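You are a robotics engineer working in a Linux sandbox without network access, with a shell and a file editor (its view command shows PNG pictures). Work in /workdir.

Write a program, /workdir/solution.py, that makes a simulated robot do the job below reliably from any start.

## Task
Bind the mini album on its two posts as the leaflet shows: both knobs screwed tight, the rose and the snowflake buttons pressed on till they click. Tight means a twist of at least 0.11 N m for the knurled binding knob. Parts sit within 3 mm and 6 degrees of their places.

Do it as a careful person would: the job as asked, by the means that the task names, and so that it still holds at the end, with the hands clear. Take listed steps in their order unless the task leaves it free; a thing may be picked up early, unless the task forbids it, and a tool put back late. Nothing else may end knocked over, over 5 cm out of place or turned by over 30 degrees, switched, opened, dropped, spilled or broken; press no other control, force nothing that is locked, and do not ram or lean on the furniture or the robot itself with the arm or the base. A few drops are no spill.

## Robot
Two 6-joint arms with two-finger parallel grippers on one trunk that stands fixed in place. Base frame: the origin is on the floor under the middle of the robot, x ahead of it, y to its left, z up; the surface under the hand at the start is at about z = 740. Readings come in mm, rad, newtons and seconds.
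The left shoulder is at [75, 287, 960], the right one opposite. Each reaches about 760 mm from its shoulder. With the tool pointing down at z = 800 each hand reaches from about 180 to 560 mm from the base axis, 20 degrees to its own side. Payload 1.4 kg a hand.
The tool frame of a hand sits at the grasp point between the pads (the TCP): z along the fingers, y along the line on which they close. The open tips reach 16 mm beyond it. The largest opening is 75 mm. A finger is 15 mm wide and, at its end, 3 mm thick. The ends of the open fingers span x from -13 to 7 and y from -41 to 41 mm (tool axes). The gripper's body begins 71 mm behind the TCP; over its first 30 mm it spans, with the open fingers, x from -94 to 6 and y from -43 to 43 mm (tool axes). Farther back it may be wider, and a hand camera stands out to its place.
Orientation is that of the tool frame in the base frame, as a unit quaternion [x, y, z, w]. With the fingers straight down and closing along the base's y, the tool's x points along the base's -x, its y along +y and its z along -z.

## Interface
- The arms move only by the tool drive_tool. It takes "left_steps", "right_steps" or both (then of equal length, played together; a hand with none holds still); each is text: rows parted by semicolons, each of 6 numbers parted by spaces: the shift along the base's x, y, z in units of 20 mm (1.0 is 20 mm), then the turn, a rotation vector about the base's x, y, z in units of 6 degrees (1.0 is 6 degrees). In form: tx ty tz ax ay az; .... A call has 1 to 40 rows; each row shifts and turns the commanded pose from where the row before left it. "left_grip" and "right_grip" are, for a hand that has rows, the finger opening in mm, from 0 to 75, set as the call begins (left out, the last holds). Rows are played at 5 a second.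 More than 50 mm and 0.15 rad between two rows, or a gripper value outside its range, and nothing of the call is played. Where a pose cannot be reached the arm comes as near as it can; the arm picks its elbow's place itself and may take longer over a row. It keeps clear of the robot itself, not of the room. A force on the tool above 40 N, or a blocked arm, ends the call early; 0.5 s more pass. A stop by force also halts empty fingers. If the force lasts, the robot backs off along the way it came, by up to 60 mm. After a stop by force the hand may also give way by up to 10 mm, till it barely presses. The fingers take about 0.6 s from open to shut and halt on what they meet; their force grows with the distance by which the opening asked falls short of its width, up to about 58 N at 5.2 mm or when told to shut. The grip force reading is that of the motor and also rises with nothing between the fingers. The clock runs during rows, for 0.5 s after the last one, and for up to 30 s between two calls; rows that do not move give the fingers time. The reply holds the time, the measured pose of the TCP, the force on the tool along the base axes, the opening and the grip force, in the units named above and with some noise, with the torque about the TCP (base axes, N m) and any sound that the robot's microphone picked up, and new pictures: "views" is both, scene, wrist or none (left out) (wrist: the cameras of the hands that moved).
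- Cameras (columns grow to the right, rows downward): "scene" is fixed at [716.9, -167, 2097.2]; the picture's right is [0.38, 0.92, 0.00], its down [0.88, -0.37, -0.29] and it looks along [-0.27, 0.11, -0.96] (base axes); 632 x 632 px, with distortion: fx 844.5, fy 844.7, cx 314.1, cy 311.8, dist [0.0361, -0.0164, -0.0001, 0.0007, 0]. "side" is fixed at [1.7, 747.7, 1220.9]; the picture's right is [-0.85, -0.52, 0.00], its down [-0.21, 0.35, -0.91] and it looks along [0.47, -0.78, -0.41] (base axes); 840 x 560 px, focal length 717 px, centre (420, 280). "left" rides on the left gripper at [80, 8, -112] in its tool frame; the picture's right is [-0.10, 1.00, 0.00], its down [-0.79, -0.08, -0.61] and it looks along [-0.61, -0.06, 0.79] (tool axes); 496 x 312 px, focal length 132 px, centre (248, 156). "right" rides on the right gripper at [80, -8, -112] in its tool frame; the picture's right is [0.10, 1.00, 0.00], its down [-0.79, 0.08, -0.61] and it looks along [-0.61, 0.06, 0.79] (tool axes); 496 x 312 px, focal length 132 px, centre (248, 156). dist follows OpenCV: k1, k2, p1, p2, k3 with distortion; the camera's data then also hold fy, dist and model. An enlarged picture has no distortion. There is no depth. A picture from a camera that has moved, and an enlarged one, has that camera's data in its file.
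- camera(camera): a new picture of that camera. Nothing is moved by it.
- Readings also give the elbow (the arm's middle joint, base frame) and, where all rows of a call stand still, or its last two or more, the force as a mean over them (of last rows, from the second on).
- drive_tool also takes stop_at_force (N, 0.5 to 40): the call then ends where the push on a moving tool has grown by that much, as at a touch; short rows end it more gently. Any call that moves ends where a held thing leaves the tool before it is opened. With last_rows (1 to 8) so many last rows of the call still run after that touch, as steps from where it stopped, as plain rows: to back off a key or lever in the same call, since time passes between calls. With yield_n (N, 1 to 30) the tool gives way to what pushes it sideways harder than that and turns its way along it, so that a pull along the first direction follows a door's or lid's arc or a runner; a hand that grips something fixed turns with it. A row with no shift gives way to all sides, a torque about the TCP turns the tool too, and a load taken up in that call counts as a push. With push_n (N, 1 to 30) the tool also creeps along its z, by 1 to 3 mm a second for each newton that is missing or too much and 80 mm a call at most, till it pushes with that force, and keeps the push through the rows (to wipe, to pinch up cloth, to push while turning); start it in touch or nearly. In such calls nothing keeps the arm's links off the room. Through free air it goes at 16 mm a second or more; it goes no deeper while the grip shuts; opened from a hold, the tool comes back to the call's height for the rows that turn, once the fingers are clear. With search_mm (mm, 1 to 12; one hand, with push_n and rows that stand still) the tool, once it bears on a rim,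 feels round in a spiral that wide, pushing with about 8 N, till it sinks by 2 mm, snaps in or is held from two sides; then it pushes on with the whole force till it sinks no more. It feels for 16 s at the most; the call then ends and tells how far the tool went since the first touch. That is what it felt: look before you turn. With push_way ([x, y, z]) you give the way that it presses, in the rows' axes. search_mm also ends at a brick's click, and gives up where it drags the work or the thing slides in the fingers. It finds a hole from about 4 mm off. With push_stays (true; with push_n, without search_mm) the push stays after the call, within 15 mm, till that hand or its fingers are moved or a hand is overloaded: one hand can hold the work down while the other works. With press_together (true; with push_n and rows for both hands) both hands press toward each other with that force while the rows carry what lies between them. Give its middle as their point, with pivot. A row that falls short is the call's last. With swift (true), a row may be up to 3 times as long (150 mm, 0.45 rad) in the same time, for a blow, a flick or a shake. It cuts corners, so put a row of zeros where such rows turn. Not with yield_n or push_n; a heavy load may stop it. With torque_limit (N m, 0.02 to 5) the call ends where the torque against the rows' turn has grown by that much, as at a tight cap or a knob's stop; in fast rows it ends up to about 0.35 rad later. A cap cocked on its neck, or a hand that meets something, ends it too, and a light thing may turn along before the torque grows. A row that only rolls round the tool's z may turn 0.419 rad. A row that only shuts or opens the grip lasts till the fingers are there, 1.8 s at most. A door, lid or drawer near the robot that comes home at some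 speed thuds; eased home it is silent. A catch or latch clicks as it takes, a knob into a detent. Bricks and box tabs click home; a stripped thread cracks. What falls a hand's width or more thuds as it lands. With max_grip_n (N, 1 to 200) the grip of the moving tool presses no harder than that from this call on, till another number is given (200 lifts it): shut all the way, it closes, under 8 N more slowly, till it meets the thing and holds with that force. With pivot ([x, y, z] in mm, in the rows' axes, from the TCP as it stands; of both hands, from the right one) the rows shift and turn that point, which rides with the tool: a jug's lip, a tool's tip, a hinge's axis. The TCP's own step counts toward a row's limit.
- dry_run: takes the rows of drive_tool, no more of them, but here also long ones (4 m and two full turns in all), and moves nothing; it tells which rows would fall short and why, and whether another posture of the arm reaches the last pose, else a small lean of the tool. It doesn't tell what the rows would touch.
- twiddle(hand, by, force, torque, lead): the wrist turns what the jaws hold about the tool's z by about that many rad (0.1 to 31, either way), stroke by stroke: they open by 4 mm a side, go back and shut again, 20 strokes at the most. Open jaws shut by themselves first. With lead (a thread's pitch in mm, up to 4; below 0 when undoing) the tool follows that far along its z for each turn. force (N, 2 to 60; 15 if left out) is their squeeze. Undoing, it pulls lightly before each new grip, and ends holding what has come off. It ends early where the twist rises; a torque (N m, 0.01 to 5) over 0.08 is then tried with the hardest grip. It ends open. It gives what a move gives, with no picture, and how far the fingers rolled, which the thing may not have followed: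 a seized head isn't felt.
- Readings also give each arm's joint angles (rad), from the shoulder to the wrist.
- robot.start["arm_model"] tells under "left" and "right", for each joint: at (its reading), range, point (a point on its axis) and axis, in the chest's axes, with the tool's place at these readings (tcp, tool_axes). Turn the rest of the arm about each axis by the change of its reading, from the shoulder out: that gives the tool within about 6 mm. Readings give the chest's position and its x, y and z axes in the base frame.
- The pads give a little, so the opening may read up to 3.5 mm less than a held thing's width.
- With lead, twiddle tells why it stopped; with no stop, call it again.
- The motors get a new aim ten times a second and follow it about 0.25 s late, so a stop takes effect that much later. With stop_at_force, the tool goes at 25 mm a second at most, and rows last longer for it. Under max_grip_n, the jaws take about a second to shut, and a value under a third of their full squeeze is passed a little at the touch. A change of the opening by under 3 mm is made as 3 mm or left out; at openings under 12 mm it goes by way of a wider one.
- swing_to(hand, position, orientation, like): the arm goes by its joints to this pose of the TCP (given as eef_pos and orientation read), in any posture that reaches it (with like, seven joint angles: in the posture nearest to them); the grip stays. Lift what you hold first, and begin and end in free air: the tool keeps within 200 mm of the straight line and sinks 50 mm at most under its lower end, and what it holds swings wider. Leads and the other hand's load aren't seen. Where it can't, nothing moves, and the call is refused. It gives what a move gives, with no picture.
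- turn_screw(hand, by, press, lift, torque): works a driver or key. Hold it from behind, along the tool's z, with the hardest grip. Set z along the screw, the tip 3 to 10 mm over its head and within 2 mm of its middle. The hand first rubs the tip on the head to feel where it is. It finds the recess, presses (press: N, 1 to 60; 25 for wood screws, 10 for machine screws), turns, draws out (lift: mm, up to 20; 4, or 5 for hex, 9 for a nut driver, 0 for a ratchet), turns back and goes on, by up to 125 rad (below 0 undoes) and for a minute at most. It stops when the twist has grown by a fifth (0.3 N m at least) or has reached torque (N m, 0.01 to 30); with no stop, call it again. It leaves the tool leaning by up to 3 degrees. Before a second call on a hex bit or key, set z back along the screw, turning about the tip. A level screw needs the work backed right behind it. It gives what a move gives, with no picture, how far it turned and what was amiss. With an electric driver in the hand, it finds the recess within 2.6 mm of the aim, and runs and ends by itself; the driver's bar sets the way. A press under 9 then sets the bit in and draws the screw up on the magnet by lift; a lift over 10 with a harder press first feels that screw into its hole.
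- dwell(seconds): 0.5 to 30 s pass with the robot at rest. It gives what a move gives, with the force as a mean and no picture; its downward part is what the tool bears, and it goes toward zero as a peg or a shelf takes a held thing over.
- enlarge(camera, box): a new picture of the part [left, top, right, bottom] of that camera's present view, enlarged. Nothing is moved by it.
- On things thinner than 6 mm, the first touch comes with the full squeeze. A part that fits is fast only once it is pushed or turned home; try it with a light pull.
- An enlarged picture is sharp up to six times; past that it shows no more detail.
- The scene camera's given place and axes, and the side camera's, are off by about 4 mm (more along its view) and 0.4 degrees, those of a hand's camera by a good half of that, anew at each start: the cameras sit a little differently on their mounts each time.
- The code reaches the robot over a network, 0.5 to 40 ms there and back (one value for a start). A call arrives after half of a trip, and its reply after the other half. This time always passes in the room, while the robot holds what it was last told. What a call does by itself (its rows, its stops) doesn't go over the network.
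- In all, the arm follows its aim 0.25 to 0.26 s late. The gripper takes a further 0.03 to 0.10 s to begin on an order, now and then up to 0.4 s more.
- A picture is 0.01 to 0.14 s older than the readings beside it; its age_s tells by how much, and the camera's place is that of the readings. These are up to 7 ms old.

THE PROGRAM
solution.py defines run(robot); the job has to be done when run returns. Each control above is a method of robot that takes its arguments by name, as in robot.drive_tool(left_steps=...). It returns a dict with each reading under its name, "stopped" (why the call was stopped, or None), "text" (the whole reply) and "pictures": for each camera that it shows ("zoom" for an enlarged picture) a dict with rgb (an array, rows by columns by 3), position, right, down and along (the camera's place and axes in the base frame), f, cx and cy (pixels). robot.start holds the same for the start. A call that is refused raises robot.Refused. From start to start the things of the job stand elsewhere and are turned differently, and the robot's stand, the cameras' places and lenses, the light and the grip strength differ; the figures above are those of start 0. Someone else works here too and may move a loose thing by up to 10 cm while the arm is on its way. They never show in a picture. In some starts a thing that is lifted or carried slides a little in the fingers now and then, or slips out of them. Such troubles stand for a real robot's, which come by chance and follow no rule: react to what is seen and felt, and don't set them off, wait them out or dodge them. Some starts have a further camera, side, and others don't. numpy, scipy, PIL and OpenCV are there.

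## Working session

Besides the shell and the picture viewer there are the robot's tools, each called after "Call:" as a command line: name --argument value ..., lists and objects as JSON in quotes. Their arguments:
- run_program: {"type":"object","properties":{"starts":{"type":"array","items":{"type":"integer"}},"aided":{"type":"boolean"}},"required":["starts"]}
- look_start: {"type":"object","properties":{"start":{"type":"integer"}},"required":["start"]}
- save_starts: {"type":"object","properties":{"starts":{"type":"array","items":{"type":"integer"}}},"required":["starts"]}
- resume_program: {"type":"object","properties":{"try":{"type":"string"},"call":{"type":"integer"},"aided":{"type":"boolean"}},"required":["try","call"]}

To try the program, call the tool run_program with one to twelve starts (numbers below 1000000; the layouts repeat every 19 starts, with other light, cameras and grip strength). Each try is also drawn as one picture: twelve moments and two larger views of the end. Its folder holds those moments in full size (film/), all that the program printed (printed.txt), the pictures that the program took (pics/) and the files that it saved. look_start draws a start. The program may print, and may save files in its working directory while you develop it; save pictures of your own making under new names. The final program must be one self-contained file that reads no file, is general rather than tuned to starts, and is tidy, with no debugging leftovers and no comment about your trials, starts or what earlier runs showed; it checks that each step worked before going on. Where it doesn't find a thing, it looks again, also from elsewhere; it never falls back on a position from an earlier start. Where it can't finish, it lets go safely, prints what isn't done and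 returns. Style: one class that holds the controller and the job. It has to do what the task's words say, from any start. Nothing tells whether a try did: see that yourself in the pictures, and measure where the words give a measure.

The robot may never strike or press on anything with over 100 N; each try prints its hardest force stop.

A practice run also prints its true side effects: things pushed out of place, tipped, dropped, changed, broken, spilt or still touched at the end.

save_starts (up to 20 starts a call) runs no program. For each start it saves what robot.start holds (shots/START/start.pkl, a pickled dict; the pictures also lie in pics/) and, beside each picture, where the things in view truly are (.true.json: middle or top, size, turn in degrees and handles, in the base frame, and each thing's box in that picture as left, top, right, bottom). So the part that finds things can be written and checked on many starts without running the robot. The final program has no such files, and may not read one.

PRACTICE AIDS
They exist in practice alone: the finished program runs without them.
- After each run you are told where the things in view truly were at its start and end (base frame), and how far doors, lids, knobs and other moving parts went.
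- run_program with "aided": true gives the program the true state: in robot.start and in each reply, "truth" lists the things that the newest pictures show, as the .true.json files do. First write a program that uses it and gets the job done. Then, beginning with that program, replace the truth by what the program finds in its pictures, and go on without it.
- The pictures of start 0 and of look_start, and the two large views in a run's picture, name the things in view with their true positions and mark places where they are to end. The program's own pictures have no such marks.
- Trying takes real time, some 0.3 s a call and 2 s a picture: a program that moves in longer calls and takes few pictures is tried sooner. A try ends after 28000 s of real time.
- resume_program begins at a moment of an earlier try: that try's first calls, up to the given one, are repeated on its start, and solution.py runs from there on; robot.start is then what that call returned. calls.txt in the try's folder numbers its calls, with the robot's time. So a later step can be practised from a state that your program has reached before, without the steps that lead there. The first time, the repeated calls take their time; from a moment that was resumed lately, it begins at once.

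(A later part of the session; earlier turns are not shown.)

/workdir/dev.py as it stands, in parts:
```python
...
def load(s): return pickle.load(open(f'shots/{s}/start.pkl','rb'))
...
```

```bash
cd /workdir && cat src/e_sheets.py
```

```text
    def centre_fingers(self, arm):
        """Finds the open fingertips in the hand camera, which tells how the camera truly sits."""
        T, width = inv(arm.mount), float(self.read(arm, 'width'))
        pic = self.zoom(arm, put(T, block(-10, 5, -width / 2 - 8, width / 2 + 8, -15, 18)), 3)
        fit = best_fit(pic, finger_model(width), T, [(x, y, 0) for x in (-3, 0, 3) for y in (-3, 0, 3)],
                       prior=np.diag([1e-3] * 3 + [1e6] * 3), reaches=(12, 8, 5, 3, 2))
        self.trace('fingers', arm, pic, fit, T)
        if fit.share > .75:
            arm.mount = inv(fit.T)
        return fit.share > .75

    def obstacles(self, arm):
        """What hides things from the hand camera: the fingers, what they hold, and the stack on the jig."""
        solids = self.finger_solids(arm)
        if arm.held is not None:
            solids += [put(inv(arm.mount) @ arm.held, solid) for solid in arm.part.solids]
        return solids

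    def look_at_jig(self, arm, lost=False):
        """Corrects the arm's calibration by a look at the jig."""
        self.age_calibration(arm)
        model, T = jig_model(self.stack), inv(self.camera(arm)) @ self.jig
        pic = self.zoom(arm, put(T, block(-50, 50, -80, 80, 0, 0)), 25 if lost else 6)
        stack = [put(T, block(-29, 29, -55, 55, 2.5, self.stack + 4))] * (self.stack > 3)
        hidden = shade(pic, self.obstacles(arm) + stack)
        leans = ((0, 0), (.09, 0), (-.09, 0), (0, .09), (0, -.09)) if lost else ((0, 0),)
        guesses = [inv(arm.mount) @ turn(x, y) @ arm.mount @ T @ frame((0, 0, z))
                   for x, y in leans for z in ((0, -8, 8) if lost else (0, -4, 4))]
        span, yaws = (40, np.arange(-3, 4) * .05) if lost else (10, (-.02, 0, .02))
        found = [search_edges(pic, model, guess, 2, span, yaws, 2 if lost else 1, hidden) for guess in guesses]
        starts = [T] + [pose for _, pose in sorted(found, key=lambda item: -item[0])[:3]]
        fit = max((fit_edges(pic, model, start, hidden=hidden, reaches=(8, 5, 3, 2, 2)) for start in starts),
                  key=lambda fit: fit.score)
        self.trace('jig', arm, pic, fit, T, hidden)
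        seen = fit.share > .7 and fit.score > 30
        if seen:
            self.calibrate(arm, fit, self.jig)
        return seen

    def lean_for(self, arm, place, alpha, heights=(0,), bend=.7):
        """The least forward lean with which the hand gets to these heights over a place."""
        for beta in np.radians(np.arange(0, 50, 2)):
            G = grip_pose(arm.side, alpha, beta)
            if self.elbow(arm, *[raised(place, h) @ G for h in heights]) > bend:
                break
        return G

    def calibrate_on_jig(self, arm):
        centred, seen = False, 0
        for x, y, z, alpha, yaw in CALIBRATION_VIEWS:
            place = self.jig @ lying(x, y * arm.side, z, np.radians(yaw) * arm.side)
            self.glide(arm, place @ self.lean_for(arm, place, np.radians(alpha)), grip=75)
            centred = centred or self.centre_fingers(arm)
            seen += self.look_at_jig(arm, lost=seen < 3)
        return seen >= 3

    def look_at_sheet(self, arm, part, span):
        """Finds a lying sheet within `span` of where it is thought to be."""
        self.age_calibration(arm)
        model, T = sheet_model(part.kind), inv(self.camera(arm)) @ part.pose
        pic = self.zoom(arm, put(T, np.vstack(part.solids)), 3 + span * .7)
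        hidden = shade(pic, self.finger_solids(arm))
        start = search_edges(pic, model, T, 2.5, span, np.arange(-4, 5) * .03, hidden=hidden)[1]
        fit = best_fit(pic, model, start, [(0, y, 0) for y in (-2.5, 0, 2.5)], hidden=hidden,
                       prior=np.diag([.01] * 3 + [3000] * 2 + [10]))
        self.trace(part.kind, arm, pic, fit, T, hidden)
        if fit.share < .6:
            return False
        self.calibrate(arm, fit, part.pose, (0, 1, 5))
        seen = self.camera(arm) @ fit.T
        part.pose = lying(*seen[:2, 3], part.pose[2, 3], heading(seen))
        return True

    def look_at_held(self, arm, afresh=False):
        """Finds how the held sheet sits in the fingers. Its distance is told well only against the bare table."""
        model, T = sheet_model(arm.part.kind), inv(arm.mount) @ arm.held
        pic = self.zoom(arm, put(T, np.vstack(arm.part.solids)), 6)
        hidden, prior = shade(pic, self.finger_solids(arm)), np.diag([.01] * 3 + [100, 100, 100])
        sight = inv(T)[:3, 3] / size(T[:3, 3])
        prior[:3, :3] += np.outer(sight, sight) * (.5 if afresh else 100)
        if arm.part.kind == 'spacer':
            prior[4, 4] = 1e6
        starts = [T @ frame((0, y, z)) for y, z in ((0, 0), (-2, 2), (2, -2), (-2, -2), (2, 2), (0, 5), (0, -5))]
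        starts += [T @ turn(x, y) for x, y in ((.08, 0), (-.08, 0), (0, -.15), (0, -.3)) if prior[4, 4] < 1e3 or not y]
        fits = [fit_edges(pic, model, start, prior, hidden=hidden, mean=T) for start in starts]
        fit = max(fits, key=lambda fit: fit.score + 2 * (fit is fits[0]))
        self.trace('held', arm, pic, fit, T, hidden)
        if fit.share > .7:
            arm.held = arm.mount @ fit.T
        return fit.share > .7

    def hover(self, arm, part, height, grip):
        """Travels to where the hand camera sees a part well."""
        view = raised(part.pose, height) @ self.lean_for(arm, part.pose, .3, [height])
        self.travel(arm, view, grip=grip)

    def travel(self, arm, target, **options):
        """Goes over the posts' height and keeps in front of the leaflet, which stands behind the jig."""
        first, last = [raised(T, max(0, CLEAR - T[2, 3])) for T in (self.tool(arm), target)]
        corners, lane = [first, last], self.jig[0, 3] + 60
        if abs(first[1, 3] - last[1, 3]) > 60:
            corners[1:1] = [frame((min(0, lane - T[0, 3]), 0, 0)) @ T for T in (first, last) if T[0, 3] > lane]
        return self.glide(arm, *corners, target, **options)

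    def rest(self, arm):
        self.travel(arm, frame((300, 290 * arm.side, 900)) @ grip_pose(arm.side, .26))

    def settle(self, arm, target, tolerance=1.5, **options):
        """Goes to a pose nearby, and corrects until the tool is over it."""
        aim = target
        for _ in range(4):
            self.glide(arm, aim, speed=60, **options)
            miss = gap(self.tool(arm), target)
            if size(miss[:2]) < tolerance:
                break
            aim = frame(miss[:3] / 2) @ aim

    def holds(self, arm, width, tolerance=8):
        return abs(self.read(arm, 'width') + 1.1 - width) < tolerance

    def camera_clear(self, arm, tool):
        """Whether the hand camera stays above the album and whatever stands beside the work."""
        camera = (tool @ arm.mount)[:3, 3]
        over_jig = (np.abs(put(inv(self.jig), camera)[:2]) < (65, 90)).all()
        return camera[2] > (830 if over_jig else 820 if abs(camera[1]) > 300 else 795)

    # ------------------------------------------------------------ pages, spacers and cover

    def plan_sheet_grip(self, arm, part, onto=None):
        """The most upright grip that reaches the sheet, and the posts or another place, with the elbow well bent."""
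        best, options = None, []
        for alpha, beta in product((20, 25, 30, 35), (0, 3, 6, 8, 12, 16, 20, 24)):
            grip = sheet_grip(part, arm.side, np.radians(alpha), np.radians(beta), 0 if onto else self.stack)
            if grip:
                grip.cost = ((alpha - 20) / 8) ** 2 + beta / 4 + 2 * grip.by_pad
                options.append(grip)
        over = onto.pose if onto else self.jig @ frame(POSTS.mean(0) + (-HOLES[part.kind], 0, 8))
        for grip in sorted(options, key=lambda grip: grip.cost):
            taking = part.pose @ grip.pose
            if best and grip.cost > best.cost or not self.camera_clear(arm, taking):
                continue
            bends = self.elbow(arm, taking, raised(taking, 20)), self.elbow(arm, over @ grip.pose)
            grip.cost += 50 * max(0, .8 - bends[0]) ** 2 + 50 * max(0, (.8 if onto else 1.15) - bends[1]) ** 2
            grip.bends = bends
            if min(bends) > .45 and (not best or grip.cost < best.cost):
                best = grip
        return best

    def plan_fetch(self, part):
        """The arm and the grip for a sheet, and the place to move it to first if no grip reaches the posts."""
        arms = sorted((self.left, self.right), key=lambda arm: -arm.side * (part.pose - self.jig)[1, 3])
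        plans = []
        for arm in arms:
            grip = self.plan_sheet_grip(arm, part)
            plans += [(arm, grip, None)] * bool(grip)
            if grip and grip.cost < 7:
                break
        if plans:
            return min(plans, key=lambda plan: plan[1].cost)
        for place in sorted(self.vacant, key=lambda place: size((place.pose - self.jig)[:2, 3])):
            there = new_part(part.kind, place.pose, place.floor)
            if (place.kind == 'spacer') == (part.kind == 'spacer') and any(self.plan_sheet_grip(a, there) for a in arms):
                for arm in arms:
                    grip = self.plan_sheet_grip(arm, part, there)
                    if grip:
                        return arm, grip, place
        raise Stuck(f'the {part.kind} sheet is out of reach')

    def take_sheet(self, arm, part, grip):
        self.hover(arm, part, 55, grip.width + 14)
        if not self.look_at_sheet(arm, part, 18):
            return False
        self.glide(arm, part.pose @ grip.approach @ grip.pose)
        if not self.look_at_sheet(arm, part, 6):
            return False
        self.settle(arm, part.pose @ grip.approach @ grip.pose, 2)
        target = part.pose @ grip.pose
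        self.glide(arm, raised(target, -grip.press), speed=60, free=False)
        self.trace('down', arm, dict(miss=gap(target, self.tool(arm))))
        if (self.tool(arm) - target)[2, 3] < 4:
            self.hold_still(arm, 3, grip=0, max_grip_n=32)
        self.trace('shut', arm, dict(miss=gap(target, self.tool(arm)), w=self.read(arm, 'width') - grip.width))
        if not self.holds(arm, grip.width, 2):
            self.let_go(arm, 35)
            return False
        held = inv(self.tool(arm)) @ part.pose
        arm.part, arm.held = part, frame((0, inv(grip.pose)[1, 3] - held[1, 3], 0)) @ held
        self.glide(arm, raised(self.tool(arm), 30), speed=100)
        self.look_at_held(arm, afresh=True)
        return True

    def set_down(self, arm, place):
        part = arm.part
        self.travel(arm, raised(place.pose, 20) @ inv(arm.held))
        self.glide(arm, raised(place.pose, 1) @ inv(arm.held), speed=60, free=False)
        self.let_go(arm, 35)
        part.pose, part.floor = place.pose, place.floor

    def thread_sheet(self, arm, grip):
        """Puts the held sheet's holes over the posts and takes it down as far as it goes."""
        holes, depth = frame((HOLES[arm.part.kind], 0, 0)), POSTS[0, 2] - grip.release
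        tips = self.jig @ frame(POSTS.mean(0))

        def over(height, x=0):
            return frame((x, 0, height)) @ tips @ inv(arm.held @ holes)

        def height():
            return (self.tool(arm) @ arm.held @ holes - tips)[2, 3]

        self.travel(arm, over(16))
        for shift in TRIALS:
            if not self.holds(arm, grip.width):
                break
            self.look_at_held(arm)
            self.glide(arm, over(7), speed=60)
            if not self.look_at_jig(arm):
                self.look_at_jig(arm, lost=True)
            goal = frame((*shift, 0)) @ tips
            miss = self.aim(arm, arm.held @ holes, goal, spread=36)
            z = self.dip(arm, arm.held @ holes, goal, 6)
            self.trace('dip', arm, dict(miss=miss, at=(self.tool(arm) @ arm.held @ holes - goal)[:2, 3], z=z))
            if z < -2 and self.holds(arm, grip.width):
                for level, x in ((-11, -2), (-17, 1), (-depth, 0)):
                    self.glide(arm, over(max(level, -depth), x), speed=40, free=False)
                    self.trace('deeper', arm, dict(offset=(self.tool(arm) @ arm.held @ holes - tips)[:3, 3], z=height()))
                    if height() > level + 5.5 or level <= -depth:
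                        break
                if height() < (-4 if depth < 12 else -5.5):
                    return True
            self.glide(arm, over(14), speed=60, free=False)
        return False

    def let_go(self, arm, rise):
        """Takes the load off the arm, opens the fingers and lifts the hand."""
        here = self.tool(arm)
        arm.way = np.zeros(6)
        self.send(arm, [arm.q + self.lead(arm, arm.q, arm.way)] * 2)
        self.hold_still(arm, 2, grip=self.read(arm, 'width') + 11)
        arm.held = arm.part = None
        self.glide(arm, raised(here, rise), speed=100, free=False)

    def press_down(self, arm, thickness):
        """Pushes the top sheet down the posts with the shut fingertips, as it may hang where the thread ends."""
        spot, tip = self.jig @ frame((23, 0, 0)), frame(FINGER_CORNER)
        lean = self.lean_for(arm, spot, .4, (self.stack, 55), 1.1)[:3, :3]
        passed = (self.stack + LEDGE) / 2 + thickness - 1

        def over(height, shift=(0, 0)):
            return spot @ frame((*shift, height), lean) @ inv(tip)

        def height():
            return (self.tool(arm) @ tip - spot)[2, 3]

        self.glide(arm, over(54), speed=100, grip=0)
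        for shift in np.array([(-3, 0), (0, 3), (0, -3), (2, 0)] * 3):
            self.settle(arm, over(50))
            for drag in (shift, -shift / 2):
                self.glide(arm, over(LEDGE + thickness - 8, drag), speed=40, free=False)
                self.trace('tamp', arm, dict(offset=(self.tool(arm) @ tip - spot)[:3, 3]))
                if height() < LEDGE + thickness - 4.5:
                    self.glide(arm, over(self.stack + thickness - 3), speed=60, free=False)
                    self.trace('tamped', arm, dict(z=height() - self.stack - thickness))
                if height() < passed:
                    self.glide(arm, over(60), speed=100, free=False)
                    return True
        self.glide(arm, over(60), speed=100, free=False)
        return thickness + self.stack > LEDGE - 2

    def bind_sheet(self, part):
        thickness = 4 if part.kind == 'spacer' else 2.3
        for _ in range(8):
            arm, grip, place = self.plan_fetch(part)
            self.trace('plan', arm, dict(leans=np.degrees(grip.leans), cost=grip.cost, bends=grip.bends, relay=bool(place)))
            if self.take_sheet(arm, part, grip):
                origin = new_part(part.kind, part.pose, part.floor)
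                if not place and self.thread_sheet(arm, grip):
                    self.vacant.append(origin)
                    self.let_go(arm, max(10, self.jig[2, 3] + 62 - self.tool(arm)[2, 3]))
                    if not self.press_down(arm, thickness):
                        raise Stuck(f'the {part.kind} sheet hangs on the posts')
                    self.stack += thickness
                    self.trace('seated', arm, part)
                    return self.rest(arm)
                if self.holds(arm, grip.width):
                    self.set_down(arm, place or origin)
                    self.vacant = [other for other in self.vacant if other is not place] + [origin] * bool(place)
                    self.rest(arm)
                    continue
            arm.held = arm.part = None
            self.rest(arm)
            self.find_again(part)
        raise Stuck(f'the {part.kind} sheet would not go onto the posts')
```

```bash
cd /workdir && cat src/f_round.py devbase.py dbg.py build.py; cat solution.py
```

```text
    # ------------------------------------------------------------ knobs, buttons and rose

    def surroundings(self, skip):
        """Boxes around the jig, the album, the racks and the round parts."""
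        boxes = [(self.jig, block(-50, 50, -80, 80, -12, 3)), (self.jig, block(-29, 31, -57, 57, 0, self.stack))]
        boxes += [(self.jig, block(x - 3, x + 3, y - 3, y + 3, 0, z)) for x, y, z in POSTS]
        for place in self.vacant:
            x, y = (23, 42) if place.kind == 'spacer' else (43, 38)
            boxes.append((place.pose, block(-x, x, -y, y, -12, 0)))
        return boxes + [(part.pose, part.solids[0]) for part in self.rounds if part is not skip]

    def crowding(self, arm, tool, width, boxes):
        """A cost for coming near these boxes with the hand or its camera, and for what blocks the camera's view."""
        pieces = [(1 - share) * piece[:4] + share * piece[4:] for piece in FINGER for share in (0, .5, 1)]
        finger = np.vstack(pieces) + (0, width / 2, 0)
        camera, aim = (tool @ arm.mount)[:3, 3], put(tool, (0, 0, 10))
        points = np.vstack([put(tool, np.vstack([finger, finger * (1, -1, 1)])), camera, np.linspace(camera, aim, 20)])
        gaps = np.min([distance(points, *box) for box in boxes], 0)
        hand, lens, sight = gaps[:-21].min(), gaps[-21] - 20, gaps[-20:]
        leaflet = distance(points[:-20], self.jig @ frame((140, 0, -12)) @ turn(y=.3), block(0, 90, -210, 210, 0, 300))
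        return (max(0, 7 - hand) ** 2 / 2 + max(0, 15 - lens) ** 2 / 6 + 3 * (sight < 1).sum()
                + np.clip(15 - leaflet, 0, 30).mean() + max(0, abs(camera[1]) - max(390, abs(aim[1]))) / 5)

    def facing(self, arm, place, psi):
        """The place, turned so that its x leads away from the shoulder but for the angle psi."""
        x, y, _ = place[:3, 3] - arm.points[0]
        return lying(*place[:3, 3], np.arctan2(y, x) + psi)

    def best_facing(self, arm, part, place, alpha, bend, opening):
        """The cost and the angle of the best side from which to take or put a round part."""
        boxes, best = self.surroundings(part), (np.inf, 0)
        for psi in np.radians(sorted(range(-90, 91, 15), key=abs)):
            if psi ** 2 < best[0]:
                tool = self.facing(arm, place, psi) @ round_grip(arm.side, alpha)
                cost = psi ** 2 + self.crowding(arm, tool, 2 * ROUND[part.kind][0] + opening, boxes)
                elbow = self.elbow(arm, tool, raised(tool, 30)) if cost < best[0] else 0
                if elbow > .45:
                    best = min(best, (cost + 50 * max(0, bend - elbow) ** 2, psi))
        return best

    def plan_carry(self, part, start, end, bend):
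        """The arm, its lean and its angles for carrying a round part upright between two places."""
        best = SimpleNamespace(cost=np.inf)
        for alpha, arm in product(np.radians([20, 25, 15, 30, 35, 40, 45, 50]), (self.right, self.left)):
            cost = ((alpha - .35) / .17) ** 2
            if cost < best.cost:
                taking = self.best_facing(arm, part, start, alpha, .8, 16)
                if cost + taking[0] < best.cost:
                    putting = self.best_facing(arm, part, end, alpha, bend, 8)
                    plan = SimpleNamespace(cost=cost + taking[0] + putting[0], arm=arm, alpha=alpha, psi=taking[1],
                                           end=self.facing(arm, end, putting[1]))
                    best = min(best, plan, key=lambda plan: plan.cost)
        return best

    def free_spot(self, part):
        """The roomiest place on the table in front of the jig."""
        spots = np.array([put(self.jig, (x, y, -12)) for x in range(-150, -89, 15) for y in range(-150, 91, 15)])
        room = np.min([distance(spots, *box) for box in self.surroundings(part)], 0)
        return frame(spots[np.argmax(np.minimum(room, 45) - np.abs(spots[:, 1]) / 20)])

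    def look_at_round(self, arm, part, span, doubt):
        """Finds a round part within `span` of where it is thought to stand, at a height known to `doubt`."""
        radius, height, sign = PATCHES[part.kind]
        T = inv(self.camera(arm)) @ part.pose
        pic = self.zoom(arm, put(T, block(-span - 14, span + 14, -span - 14, span + 14, 0, 14)), 2)
        hidden = shade(pic, self.finger_solids(arm))
        uv = rectify(pic, T @ frame((0, 0, height)), span, .5)
        score = sample(patchiness(sign * warmth(pic['rgb']), radius * pic['f'] / T[2, 3]) * (hidden == 0), uv)
        start = T @ frame((*np.array(np.unravel_index(score.argmax(), score.shape)) / 2 - span, 0))
        fit = best_fit(pic, round_model(part.kind), start, [(x, 0, 0) for x in (-4, -2, 0, 2, 4)], hidden=hidden,
                       prior=np.diag([1e-3, 1e-3, doubt ** -2] + [1e7] * 3))
        self.trace(part.kind, arm, pic, fit, T, hidden)
        seen = fit.share > .6 or part.kind == 'rose' and fit.share > .2 and score.max() > .4
        if seen:
            part.pose = lying(*(self.camera(arm) @ fit.T)[:2, 3], part.pose[2, 3], heading(part.pose))
        return seen

    def look_at_carried(self, arm):
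        """Finds where the held round part sits between the fingers, at the height at which it was gripped."""
        T = inv(arm.mount) @ arm.held
        pic = self.zoom(arm, put(T, arm.part.solids[0]), 4)
        hidden = shade(pic, self.finger_solids(arm))
        fit = best_fit(pic, round_model(arm.part.kind), T, [(x, 0, 0) for x in (0, -1.5, 1.5, -3, 3)], hidden=hidden,
                       mean=T, prior=np.diag([1e-3, .1, 30, 1e5, 1e5, 1e7]), reaches=(5, 3, 2, 2))
        self.trace('carried', arm, pic, fit, T, hidden)
        if fit.share > .5:
            arm.held = arm.mount @ fit.T
        return fit.share > .5

    def look_at_cover(self, arm):
        """Finds the front cover, which has some play on the posts."""
        T = inv(self.camera(arm)) @ self.cover
        pic = self.zoom(arm, put(T, block(-25, 25, -55, 55, 0, 10)), 4)
        fitted = [put(inv(self.camera(arm)) @ part.pose, part.solids[0]) for part in self.rounds if part is not arm.part]
        hidden = shade(pic, self.obstacles(arm) + fitted)
        fit = best_fit(pic, top_model(), T, [(0, 0, 0), (1.5, 0, 0), (-1.5, 0, 0), (0, 1.5, 0), (0, -1.5, 0)],
                       hidden=hidden, prior=np.diag([.01, .01, 10, 1e5, 1e5, 100]), reaches=(5, 3, 2, 2))
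        self.trace('cover', arm, pic, fit, T, hidden)
        if fit.share > .6:
            self.cover = self.camera(arm) @ fit.T
        return fit.share > .6

    def touch_table(self, arm, target):
        """Lowers the fingertips onto the table, and takes its height as a measure of the arm."""
        for depth in (5, 10, 15):
            self.glide(arm, raised(target, -depth), speed=50, free=False)
            above = (self.tool(arm) - target)[2, 3]
            self.trace('touch', arm, dict(miss=gap(target, self.tool(arm))))
            if above > 3 - depth:
                return above
        return above

    def take_round(self, plan, part):
        arm, grip, width = plan.arm, round_grip(plan.arm.side, plan.alpha), 2 * ROUND[part.kind][0]
        part.pose = self.facing(arm, part.pose, plan.psi)
        self.travel(arm, raised(part.pose, 45) @ grip, grip=width + 16)
        if not self.look_at_round(arm, part, 22, 1.5):
            return False
        self.settle(arm, raised(part.pose, 20) @ grip, 3)
        if not self.look_at_round(arm, part, 8, 1.5):
            return False
        for _ in range(3):
            self.settle(arm, raised(part.pose, 7) @ grip, 2)
            above = self.touch_table(arm, part.pose @ grip)
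            touched = new_part(part.kind, raised(part.pose, above))
            if above > 6 or not self.look_at_round(arm, touched, 8, .3):
                break
            part.pose = raised(touched.pose, -above)
            held = inv(self.tool(arm)) @ touched.pose
            miss = (grip @ held)[:3, 3]
            self.trace('at', arm, dict(miss=np.r_[miss, 0, 0, 0]))
            if abs(miss[0]) < 2.2 and abs(miss[1]) < 4:
                self.hold_still(arm, 3, grip=0, max_grip_n=30)
                self.trace('shut', arm, dict(w=self.read(arm, 'width')))
                if not self.holds(arm, width, 2.5):
                    break
                arm.part, arm.held = part, frame((0, -held[1, 3], 0)) @ held
                self.glide(arm, raised(self.tool(arm), 25), speed=100)
                self.look_at_carried(arm)
                return True
        self.let_go(arm, 35)
        return False

    def sweep(self, arm, axis, hand, end, step, press=0.0, **options):
        """Turns the hand about an upright axis to the angle `end`, pressing down on the way."""
        start = heading(inv(axis) @ self.tool(arm) @ inv(hand))
        count = int(abs(end - start) / step) + 3
        poses = [raised(axis, -press * (t < 1)) @ turn(z=start + (end - start) * t * (.6 + .4 * t * (3 - 2 * t))) @ hand
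                 for t in np.arange(1, count + 1) / count]
        stopped = self.follow(arm, poses, wait=True, free=not press, **options)
        return stopped, heading(inv(axis) @ self.tool(arm) @ inv(hand)) - start
from album import *
from dbg import *
import copy
rad=np.radians
JIG={0:(490,-50),1:(540,-100),2:(490,50),3:(440,0),4:(440,0),5:(440,0),6:(440,-100),7:(540,0),8:(440,50),9:(440,50),10:(440,-100),11:(490,-50),12:(440,0),13:(490,50),14:(440,-100),15:(490,50),16:(440,-50),17:(490,50),18:(440,0)}
JIG={k:(v[0]-3.5,v[1]-5) for k,v in JIG.items()}
START=int(os.getcwd().split('start')[-1].split('_')[0]) if 'start' in os.getcwd() else 0
def say(*a):
    with open('log.txt','a') as f: print(*a,file=f)
class Dev(AlbumBinder):
    n=0
    def trace(s,tag,arm,pic=None,fit=None,T=None,hidden=None,**kw):
        if isinstance(pic,dict) and 'rgb' not in pic: return say('  ',tag,*[f'{k}={sixd(v) if k=="miss" else np.round(np.array(v)*1,2)}' for k,v in pic.items()])
        s.n+=1
        if pic is not None: save(f'd{s.n:03d}_{tag}.jpg',draw(pic,[fit] if fit else [],hidden=hidden))
        a=copy.copy(arm); a.picture=None
        dump('log.pkl',dict(n=s.n,tag=tag,arm=copy.deepcopy(a),pic=pic,fit=fit,T=T,hidden=hidden,tool=s.tool(arm),width=float(s.read(arm,'width')),stack=s.stack,jig=s.jig,**kw))
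        if fit: say(f'[{s.n}]',tag,arm.name,'%.2f %d'%(fit.share,fit.score),sixd(untwist(inv(T)@fit.T)))
    def show(s,arm,tag,T=None):
        say(tag,'t=%.1f'%s.reading['t'],'err',sixd(gap(T,s.tool(arm))) if T is not None else '','F',s.read(arm,'force'),'w',s.read(arm,'width'),s.read(arm,'grasp_force'),s.reading['stopped'] or '')
    def park(s,a): s.glide(a,frame((230,330*a.side,930))@grip_pose(a.side,rad(15)),grip=75)
    def truth(s,word): return sorted([t for t in s.robot.start['truth'] if word in t['name']],key=lambda t:t['centre'][0])
    def sheet(s,t): return lying(*t['centre'][:2],752,rad(t['yaw']+90))@frame((3.5 if 'page' in t['name'] else 0,0,0))
def guarded(f):
    import traceback
    try: f()
    except Exception: say(traceback.format_exc())
def keep_state(s,name='state.pkl'):
    pickle.dump({k:v for k,v in s.__dict__.items() if k!='robot'},open(name,'wb'))
def resumed(cls,robot,path):
    s=cls.__new__(cls); s.__dict__.update(pickle.load(open(path,'rb'))); s.robot=robot; return s
import numpy as np, cv2, pickle, os
np.set_printoptions(precision=2,suppress=True,linewidth=190)
def save(path,im): cv2.imwrite(path,np.ascontiguousarray(im[...,::-1]))
def draw(p,fits,k=2,hidden=None):
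    im=cv2.resize(p['rgb'],None,fx=k,fy=k,interpolation=cv2.INTER_CUBIC)
    if hidden is not None: im[cv2.resize(cv2.morphologyEx(hidden,cv2.MORPH_GRADIENT,np.ones((2,2))),None,fx=k,fy=k)>160]=(255,255,0)
    for f in fits:
        for uv,ok,g in zip(f.uv,f.visible,f.good):
            if ok: cv2.circle(im,tuple(np.rint(((uv+.5)*k-.5)*8).astype(int).tolist()),6,(0,255,0) if g else (255,0,0),-1,cv2.LINE_AA,3)
    return im
def dump(name,obj):
    with open(name,'ab') as f: pickle.dump(obj,f)
def undump(name):
    out=[]
    with open(name,'rb') as f:
        while True:
            try: out.append(pickle.load(f))
            except EOFError: return out
def sixd(x): return np.r_[x[:3],np.degrees(x[3:])]
import glob
open('/workdir/album.py','w').write(''.join(open(f).read() for f in sorted(glob.glob('/workdir/src/*.py'))))
import sys; sys.path.insert(0,'/workdir')
from devbase import *
K=np.array([80,80,80,10,10,10.])
class X(Dev):
    def job(s):
        a=s.right; s.jig=lying(*JIG[START],752); place={0:(340,-230),7:(400,-160),2:(370,-120)}[START]
        G=s.facing(a,lying(*place,740),0)@round_grip(-1,rad(25)); tip=frame(FINGER_CORNER)
        s.glide(a,raised(G,70),grip=0); s.glide(a,raised(G,25))
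        for h in range(18,-40,-6):
            s.glide(a,raised(G,h),speed=40,free=False)
            if (s.tool(a)-G)[2,3]>h+4: break
        q0=a.q.copy(); T0=s.tool(a)@tip; a.way=np.zeros(6); base=q0+s.lead(a,q0,a.way)
        T,J,_=s.true_tool(a,q0,a.play); J[:3]-=skew(T[:3,:3]@FINGER_CORNER)@J[3:]
        last=np.zeros(3)
        for F in [(0,0,-3),(0,0,-8),(0,0,-14),(0,0,-20),(0,0,-26),(4,0,-26),(-4,0,-26),(0,4,-26),(0,-4,-26),(0,0,-20),(0,0,-12),(0,0,-4)]:
            F=np.array(F,float); cm=[base+J[:3].T@(last+(F-last)*t)/1000/K for t in (.25,.5,.75,1)]; last=F
            st=s.send(a,cm+[None]*4)
            M=np.mean([s.note(s.robot.dwell(seconds=.5))[a.name+'_moment'] for _ in range(3)],0)
            say(F,'read',s.read(a,'mean force'),M,'move',sixd(gap(T0,s.tool(a)@tip)),'dq',(a.q-q0)*1e3,st)
            dump('press.pkl',dict(F=F,Fr=s.read(a,'mean force'),M=M,q=a.q.copy(),cmd=cm[-1],J=s.linkage(a,a.q)[1],base=base,q0=q0))
            if F[2]==-26 and not F[:2].any() or F[2]==-3: s.trace('p',a,s.zoom(a,put(inv(a.mount),block(-30,30,-30,30,0,30))))
        s.send(a,[base]*2); s.glide(a,raised(G,60))
def run(robot): guarded(X(robot).job)
```

```bash
cd /workdir && ls runs | tail -30; ls runs/019_start0 | head -50; ls tmp | tail -80; cat runs/019_start0/log.txt | head -80
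```

```text
011_start6
011_start8
012_start0
012_start3
012_start6
012_start8
013_start0
013_start8
014_start0
015_start0
015_start1
015_start14
015_start17
015_start3
015_start7
016_start0
016_start1
016_start14
016_start17
016_start3
016_start7
017_start0
018_start0
019_start0
020_start0
021_start0
022_start0
023_start0
023_start2
023_start7
calls.txt
d092_knob.jpg
d093_knob.jpg
d094_knob.jpg
d095_carried.jpg
d096_jig.jpg
d097_carried.jpg
d098_jig.jpg
d099_cover.jpg
d100_dip.jpg
d101_carried.jpg
d102_jig.jpg
d103_cover.jpg
d104_dip.jpg
film
film.png
log.pkl
log.txt
pics
printed.txt
solution.py
state.pkl
L4.pkl
L4b.pkl
L9.pkl
a.png
b.png
ba.py
ba2.py
ba3.py
ba4.py
c.png
ekf.py
hid.py
hid2.py
j.py
j2.py
jig.pkl
jigfit.py
k.py
m.jpg
m0.png
m1.png
m2.png
orth.py
p1.py
plan_test.py
r1.py
r2.py
r3.py
r4.py
reach.py
reach2.py
reach3.py
refit.py
sheets_v1.py
small.py
stat.py
stiff.py
t1.py
t2.py
t3.py
3.0194999214497045e-05 0.3490658503988659 right
[92] knob right 1.00 18 [ 2.51 -0.69  0.01 -0.   -0.    0.  ]
[93] knob right 0.99 17 [-0.47 -0.05  0.64 -0.   -0.    0.  ]
   touch miss=[-1.02 -0.94 -0.39 -0.29  0.52  0.05]
[94] knob right 0.73 13 [ 0.36  0.17  0.02  0.   -0.    0.  ]
   at miss=[1.89 0.48 0.08 0.   0.   0.  ]
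   shut w=16.7
[95] carried right 0.76 6 [-0.41  0.01  0.   -0.   -0.    0.  ]
[96] jig right 0.71 55 [ 1.28 -0.4  -0.26 -0.18 -0.23 -0.1 ]
[97] carried right 0.42 4 [-0.13  0.06  0.    0.   -0.   -0.  ]
[98] jig right 0.86 62 [-0.61 -0.34  0.68  0.03 -1.7  -0.27]
[99] cover right 0.88 73 [ 0.24  0.82 -0.15 -0.05 -0.02  0.05]
cover [ 3.74  0.82 33.85 -0.05 -0.02  0.05] held [ 1.48  0.01  0.08 -0.   -0.6  -0.05]
   aim miss=[ 0.52  1.93 -0.   -0.   -0.78  0.25] above=5.86 off=[ 0.91 -0.66 -0.03  4.23 -1.05 -0.06] moving=[0 0 0 1 1 0]
   aim miss=[ 1.2  -0.17 -0.   -0.49 -0.95  0.02] above=6.26 off=[ 0.21 -1.09  0.39 -1.7  -3.95  0.2 ] moving=[0 0 0 1 1 0]
   aim miss=[ 0.06 -0.89 -0.   -0.63 -0.69  0.01] above=6.83 off=[ 1.77  0.1   3.02 -3.71  5.73  0.11] moving=[0 0 0 0 1 0]
   aim miss=[-0.86  0.68 -0.   -0.18 -0.35  0.2 ] above=6.06 off=[ 0.32  0.38  0.75 -5.69  2.02  0.45] moving=[0 0 0 1 1 0]
   aim miss=[-1.17 -0.32 -0.   -0.42 -0.27  0.14] above=5.83 off=[ 0.44 -0.47 -0.24 -2.72 -1.58 -0.73] moving=[0 0 0 1 0 0]
   dip miss=[-0.59 -0.43 -0.   -0.4  -0.38  0.06] at=[0.75 1.02] z=-0.17
chest axes: [[1.0, 0.0, 0.0001], [0.0, 1.0, 0.0], [-0.0001, 0.0, 1.0]]
[101] carried right 0.41 5 [-0.32 -0.12  0.   -0.   -0.   -0.  ]
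[102] jig right 0.68 55 [ 0.63  0.08  0.26 -0.02 -0.1   0.01]
[103] cover right 0.91 71 [-0.03  0.16  0.09  0.03 -0.07  0.12]
cover [ 3.7   0.98 33.93 -0.02 -0.1   0.17] held [ 1.48  0.01  0.08 -0.   -0.6  -0.05]
   aim miss=[ 1.18  0.53 -0.    0.07 -0.44 -0.02] above=3.76 off=[-0.74  1.69  1.28  2.51 -1.06  1.78] moving=[0 0 0 1 0 0]
   aim miss=[ 0.75  0.53 -0.   -0.04 -0.36  0.09] above=2.86 off=[ 0.59 -2.09  1.07  2.19  0.53  0.03] moving=[0 1 0 1 0 0]
   aim miss=[ 0.72  0.3  -0.   -0.04 -0.3   0.07] above=6.24 off=[-0.16 -0.96  1.03 -0.55 -0.53 -0.  ] moving=[0 0 0 1 0 0]
   dip miss=[ 0.12  0.01 -0.   -0.14 -0.16  0.06] at=[-1.04 -0.74] z=-3.35
chest axes: [[1.0, 0.0, 0.0], [0.0, 1.0, 0.0], [0.0, 0.0, 1.0]]
```

```bash
cd /workdir && cat runs/023_start0/log.txt; cat runs/023_start7/log.txt; cat runs/023_start2/log.txt; nproc; free -g
```

```text
[ 0.  0. -3.] read [ 0.25 -0.02  0.21] [ 0.01 -0.02  0.  ] move [-0.61 -0.1  -0.03 -0.07  0.16  0.01] dq [ 0.5  -0.41 -1.2   4.86  0.55  0.14] None
[ 0.  0. -8.] read [-0.83 -0.4   5.77] [ 0.02 -0.07 -0.01] move [-1.46 -0.4  -0.25 -0.14  0.47 -0.  ] dq [ 0.16  0.3  -4.8  11.85  0.42 -0.02] None
[  0.   0. -14.] read [ 0.29  0.29 11.29] [-0.01 -0.03 -0.02] move [-1.98 -0.56 -0.37 -0.17  0.52  0.07] dq [-0.84 -0.15 -2.81 12.2   0.28 -1.37] None
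[  0.   0. -20.] read [ 0.4   0.45 10.91] [-0.01 -0.02 -0.02] move [-1.98 -0.56 -0.37 -0.17  0.52  0.07] dq [-0.84 -0.15 -2.81 12.2   0.28 -1.37] None
[  0.   0. -26.] read [ 0.67  0.37 10.71] [ 0.   -0.06 -0.01] move [-1.98 -0.56 -0.37 -0.17  0.52  0.07] dq [-0.84 -0.15 -2.81 12.2   0.28 -1.37] None
[  4.   0. -26.] read [-7.93 -1.75 20.21] [ 0.06 -0.01 -0.01] move [-0.56 -0.58 -0.26 -0.19  0.25 -0.03] dq [ 1.98  1.17 -3.63  6.33  3.73 -0.39] None
[ -4.   0. -26.] read [ 0.39 -0.44 11.07] [ 0.01 -0.04  0.01] move [-1.89 -0.76 -0.49 -0.2   0.51  0.03] dq [ 1.74 -0.23 -2.23 11.39  1.26 -1.19] None
[  0.   4. -26.] read [-12.74  -5.72  34.83] [-0.08  0.03  0.05] move [-0.82  0.63 -1.13  0.22  0.17 -0.1 ] dq [ 3.71  4.34  1.24 -3.66 -3.33  3.77] None
[  0.  -4. -26.] read [-10.01   1.5   27.85] [ 0.11 -0.   -0.08] move [-0.34 -2.01 -0.77 -0.59 -0.06  0.11] dq [ 0.37 -0.28  2.17 -2.56 10.85 -6.63] None
[  0.   0. -20.] read [-15.52  -2.71  35.08] [ 0.01 -0.01 -0.02] move [-0.11 -1.05 -1.29 -0.3  -0.04  0.04] dq [ 0.39  5.35  1.55 -6.26  4.53 -2.86] None
[  0.   0. -12.] read [-1.62 -0.4   2.59] [0.01 0.05 0.03] move [-2.12 -1.11 -0.52 -0.42  0.37  0.15] dq [ 3.46 -3.45  1.31  8.09  4.53 -3.36] stopped in row 3 (right hand): the force on the tool passed its limit at 43 N (the readings are from after the stop); the commanded pose is now the measured one
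[ 0.  0. -4.] read [-3.99 -0.35  9.01] [-0.03 -0.07  0.02] move [-2.57 -0.99 -0.52 -0.24  0.5   0.11] dq [-1.99 -3.9   1.28 10.15  0.84 -2.67] None
[ 0.  0. -3.] read [ 0.94 -0.22  2.08] [0.   0.02 0.01] move [-0.15  0.07  0.41  0.03  0.03 -0.1 ] dq [ 0.16 -2.31 -0.06  2.13  0.17  2.25] None
[ 0.  0. -8.] read [1.66 0.35 6.07] [0.01 0.05 0.03] move [-0.69 -0.11 -0.25 -0.07  0.11 -0.05] dq [0.77 0.01 0.71 1.74 1.02 1.58] None
[  0.   0. -14.] read [ 1.69  0.39 11.  ] [0.02 0.03 0.  ] move [-2.16 -0.29 -1.26 -0.15  0.39  0.04] dq [ 1.52  1.91  1.63  4.51 -0.47  1.05] None
[  0.   0. -20.] read [ 1.72  0.68 17.23] [-0.    0.06  0.  ] move [-3.83 -1.28 -2.96 -0.34  0.84  0.01] dq [ 0.8   6.35  1.26  9.06 -0.42  0.88] None
[  0.   0. -26.] read [ 2.52  0.93 21.08] [0.   0.04 0.01] move [-6.74 -2.05 -4.88 -0.48  1.3   0.03] dq [ 1.51  8.74  6.04 10.25 -1.02  1.56] None
[  4.   0. -26.] read [-1.6   0.48 22.24] [0.02 0.12 0.01] move [-2.98 -0.96 -3.2  -0.41  0.77  0.06] dq [-3.13  9.16 -4.16  8.55  2.43 -0.25] None
[ -4.   0. -26.] read [ 5.24  1.24 21.07] [-0.01 -0.06  0.02] move [-8.58 -0.36 -5.71 -0.43  1.78  0.34] dq [ 5.65 12.18  2.57 17.59 -5.97  2.13] None
[  0.   4. -26.] read [ 2.61 -2.8  20.87] [-0.06  0.03  0.03] move [-7.73  0.48 -5.04 -0.27  1.67  0.3 ] dq [ 5.99 10.85 -0.96 17.49 -7.33  3.88] None
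[  0.  -4. -26.] read [ 3.6   4.68 20.55] [0.09 0.06 0.01] move [-7.9  -2.64 -5.64 -0.9   1.66  0.17] dq [-1.99 11.19  1.15 19.39  4.3  -1.07] None
[  0.   0. -20.] read [ 2.24  0.99 16.02] [-0.01  0.05  0.01] move [-6.03 -1.2  -4.24 -0.58  1.4   0.14] dq [ 0.42  7.64 -3.7  18.34 -0.91  0.99] None
[  0.   0. -12.] read [1.93 0.7  9.04] [ 0.02  0.04 -0.02] move [-3.29 -0.35 -2.42 -0.42  0.88  0.08] dq [ 0.19  4.49 -6.5  13.99  1.11  1.46] None
[ 0.  0. -4.] read [0.37 0.39 2.26] [-0.03 -0.01 -0.03] move [-1.61  0.36 -0.78 -0.24  0.41  0.19] dq [-1.82 -0.08 -4.67  8.73  0.53 -0.62] None
[ 0.  0. -3.] read [ 0.2  -0.48  2.71] [ 0.03 -0.    0.02] move [ 0.3  -0.01  0.07 -0.05 -0.1  -0.02] dq [ 0.52  0.04  0.02 -1.1   1.92  0.04] None
[ 0.  0. -8.] read [0.98 0.12 5.91] [ 0.   -0.03 -0.  ] move [-0.28 -1.09 -0.26 -0.26 -0.04  0.08] dq [-0.24 -0.47  1.76  0.64  3.02 -3.47] None
[  0.   0. -14.] read [ 0.35 -0.27 11.8 ] [ 0.01 -0.07 -0.01] move [-0.96 -2.13 -0.99 -0.47  0.01  0.05] dq [-1.54  0.15  4.24  0.1   5.85 -4.28] None
[  0.   0. -20.] read [-0.6  -0.29 17.83] [ 0.03 -0.12 -0.01] move [-2.41 -3.18 -1.58 -0.78  0.19  0.17] dq [-0.64 -0.24  6.28  4.43  7.91 -6.81] None
[  0.   0. -26.] read [-0.42 -0.77 22.77] [ 0.06 -0.18  0.  ] move [-5.68 -6.4  -4.94 -1.54  0.65  0.15] dq [ 1.53  5.48 12.26  6.43 15.2  -8.84] None
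[  4.   0. -26.] read [-4.17 -1.54 23.31] [ 0.07 -0.1   0.01] move [ 0.1  -5.4  -3.12 -1.41 -0.59 -0.28] dq [  1.13   3.64   8.41 -11.83  26.32  -6.61] None
[ -4.   0. -26.] read [0.28 0.46 0.27] [ 0.03 -0.04 -0.01] move [-22.59 -12.17 -14.32  -2.6    3.89   0.39] dq [ 5.11 18.79 28.04 35.38  1.08 -3.06] stopped in row 7 (right hand): the force on the tool passed its limit at 40 N (the readings are from after the stop); the commanded pose is now the measured one
[  0.   4. -26.] read [-0.96 -3.82 22.1 ] [ 0.05 -0.19 -0.01] move [-26.   -14.07 -15.35  -3.06   4.69   0.59] dq [ 5.   20.14 27.05 51.22 -0.52 -6.65] None
[  0.  -4. -26.] read [-1.18  3.65 23.33] [ 0.16 -0.18  0.01] move [-28.14 -19.36 -17.73  -4.27   5.19   0.36] dq [ -2.95  26.1   27.2   63.23  15.16 -11.06] None
[  0.   0. -20.] read [-0.26 -0.32 17.56] [ 0.04 -0.08  0.  ] move [-25.41 -15.54 -15.9   -3.45   4.96   0.39] dq [ 1.13 23.79 17.35 61.13  3.22 -7.03] None
[  0.   0. -12.] read [-0.18  0.3   7.84] [ 0.04 -0.02 -0.01] move [-24.17 -13.98 -15.35  -3.04   4.72   0.36] dq [ 1.08 23.01 17.28 54.1  -0.22 -4.73] None
[ 0.  0. -4.] read [ 0.67  0.5  -0.84] [ 0.01 -0.01 -0.  ] move [-23.1  -12.56 -14.84  -2.74   4.57   0.21] dq [ 2.85 23.03 15.36 51.12 -2.06 -0.72] None
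2
               total        used        free      shared  buff/cache   available
Mem:               3           0           3           0           0           3
Swap:              0           0           0
```

```bash
cd /workdir && cat runs/019_start0/solution.py; python - <<'E'
import pickle,sys
sys.path.insert(0,'.')
d=pickle.load(open('runs/016_start0/state.pkl','rb'))
print(d.keys()); 
for t in d['small']: print(t)
print(d['stack'],d['jig'])
E
ls runs/017_start0 | head -50
```

```text
import sys; sys.path.insert(0,'/workdir')
from devbase import *
class X(Dev):
    def shot(s,a,tag,pts,m=4):
        pic=s.zoom(a,put(inv(s.camera(a)),pts),m); s.trace(tag,a,pic)
    def job(s):
        s.rounds=[new_part(t['name'].split()[-1],lying(*t['centre'][:2],740)) for t in s.small]
        s.cover=s.jig@frame((3.5,0,34))
        knob=[p for p in s.rounds if p.kind=='knob'][0]
        tip=frame((17,-36,11))
        plan=s.plan_carry(knob,knob.pose,s.cover@tip,1.15); a=plan.arm; say(plan.cost,plan.alpha,a.name)
        assert s.take_round(plan,knob)
        def goal(sh=(0,0)): return lying(*(s.cover@tip)[:2,3]+sh,s.jig[2,3]+45,heading(plan.end))
        s.travel(a,raised(goal(),16)@inv(a.held))
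        s.look_at_jig(a) or s.look_at_jig(a,True)
        for shift in TRIALS[:6]:
            s.glide(a,raised(goal(),7)@inv(a.held),speed=60)
            s.look_at_carried(a); s.look_at_jig(a); s.look_at_cover(a); say('cover',sixd(untwist(inv(s.jig)@s.cover)),'held',sixd(untwist(round_grip(a.side,plan.alpha)@a.held)))
            g=goal(shift); miss=s.aim(a,a.held,g); z=s.dip(a,a.held,g,7)
            s.trace('dip',a,dict(miss=miss,at=(s.tool(a)@a.held-g)[:2,3],z=z)); s.shot(a,'dip',put(g,block(-14,14,-14,14,-10,14))); say(s.reading['text'].split('\n')[-1])
            if z<-1.5: break
        s.plan=plan; s.g=g; keep_state(s)
def run(robot): guarded(resumed(X,robot,'/workdir/runs/016_start0/state.pkl').job)
dict_keys(['reading', 'left', 'right', 'jig', 'stack', 'vacant', 'n', 'small'])
{'name': 'knurled binding knob', 'centre': [327.0, -149.0, 747.0], 'size': [18.0, 18.0, 14.0], 'yaw': -83.0, 'tilt': 0, 'foot_top_z': [740.0, 753.0]}
{'name': 'knurled binding knob', 'centre': [343.0, -311.0, 747.0], 'size': [18.0, 18.0, 14.0], 'yaw': -51.0, 'tilt': 0, 'foot_top_z': [740.0, 753.0]}
{'name': 'paper rose', 'centre': [405.0, -123.0, 747.0], 'size': [25.0, 25.0, 13.0], 'yaw': -93.0, 'tilt': 0, 'foot_top_z': [740.0, 753.0]}
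{'name': 'snowflake button', 'centre': [616.0, -42.0, 744.0], 'size': [16.0, 16.0, 8.0], 'yaw': -57.0, 'tilt': 0, 'foot_top_z': [740.0, 748.0]}
{'name': 'snowflake button', 'centre': [399.0, -69.0, 744.0], 'size': [16.0, 16.0, 8.0], 'yaw': -17.0, 'tilt': 0, 'foot_top_z': [740.0, 748.0]}
36.3 [[  1.    0.    0.  486.5]
 [  0.    1.    0.  -55. ]
 [  0.    0.    1.  752. ]
 [  0.    0.    0.    1. ]]
calls.txt
d092_knob50.jpg
d093_knob20.jpg
d094_knob0.jpg
d095_knobshut.jpg
d096_knobheld.jpg
d097_knobunder.jpg
d098_wide.jpg
d099_cam.jpg
d100_cam.jpg
d101_rose50.jpg
d102_rose20.jpg
d103_rose0.jpg
d104_roseshut.jpg
d105_roseheld.jpg
d106_roseunder.jpg
d107_button50.jpg
d108_button20.jpg
d109_button0.jpg
d110_buttonshut.jpg
d111_buttonheld.jpg
d112_buttonunder.jpg
d113_cover.jpg
d114_jig.jpg
d115_cover.jpg
d116_stud.jpg
d117_jig.jpg
film
film.png
log.pkl
log.txt
pics
printed.txt
solution.py
```

```bash
cd /workdir && cat mont.py && python mont.py tmp/m.jpg 3 0.55 runs/017_start0/d10[1-9]*.jpg runs/017_start0/d11[0-6]*.jpg
```

```text
import sys
from PIL import Image
def mont(files,out,cols=2,scale=1.0):
    ims=[Image.open(f).convert('RGB') for f in files]
    ims=[i.resize((int(i.width*scale),int(i.height*scale)),Image.LANCZOS) for i in ims]
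    w=max(i.width for i in ims);h=max(i.height for i in ims)
    rows=(len(ims)+cols-1)//cols
    M=Image.new('RGB',(w*cols,h*rows))
    for k,i in enumerate(ims): M.paste(i,((k%cols)*w,(k//cols)*h))
    M.save(out)
if __name__=='__main__':
    mont(sys.argv[4:],sys.argv[1],int(sys.argv[2]),float(sys.argv[3]))
```

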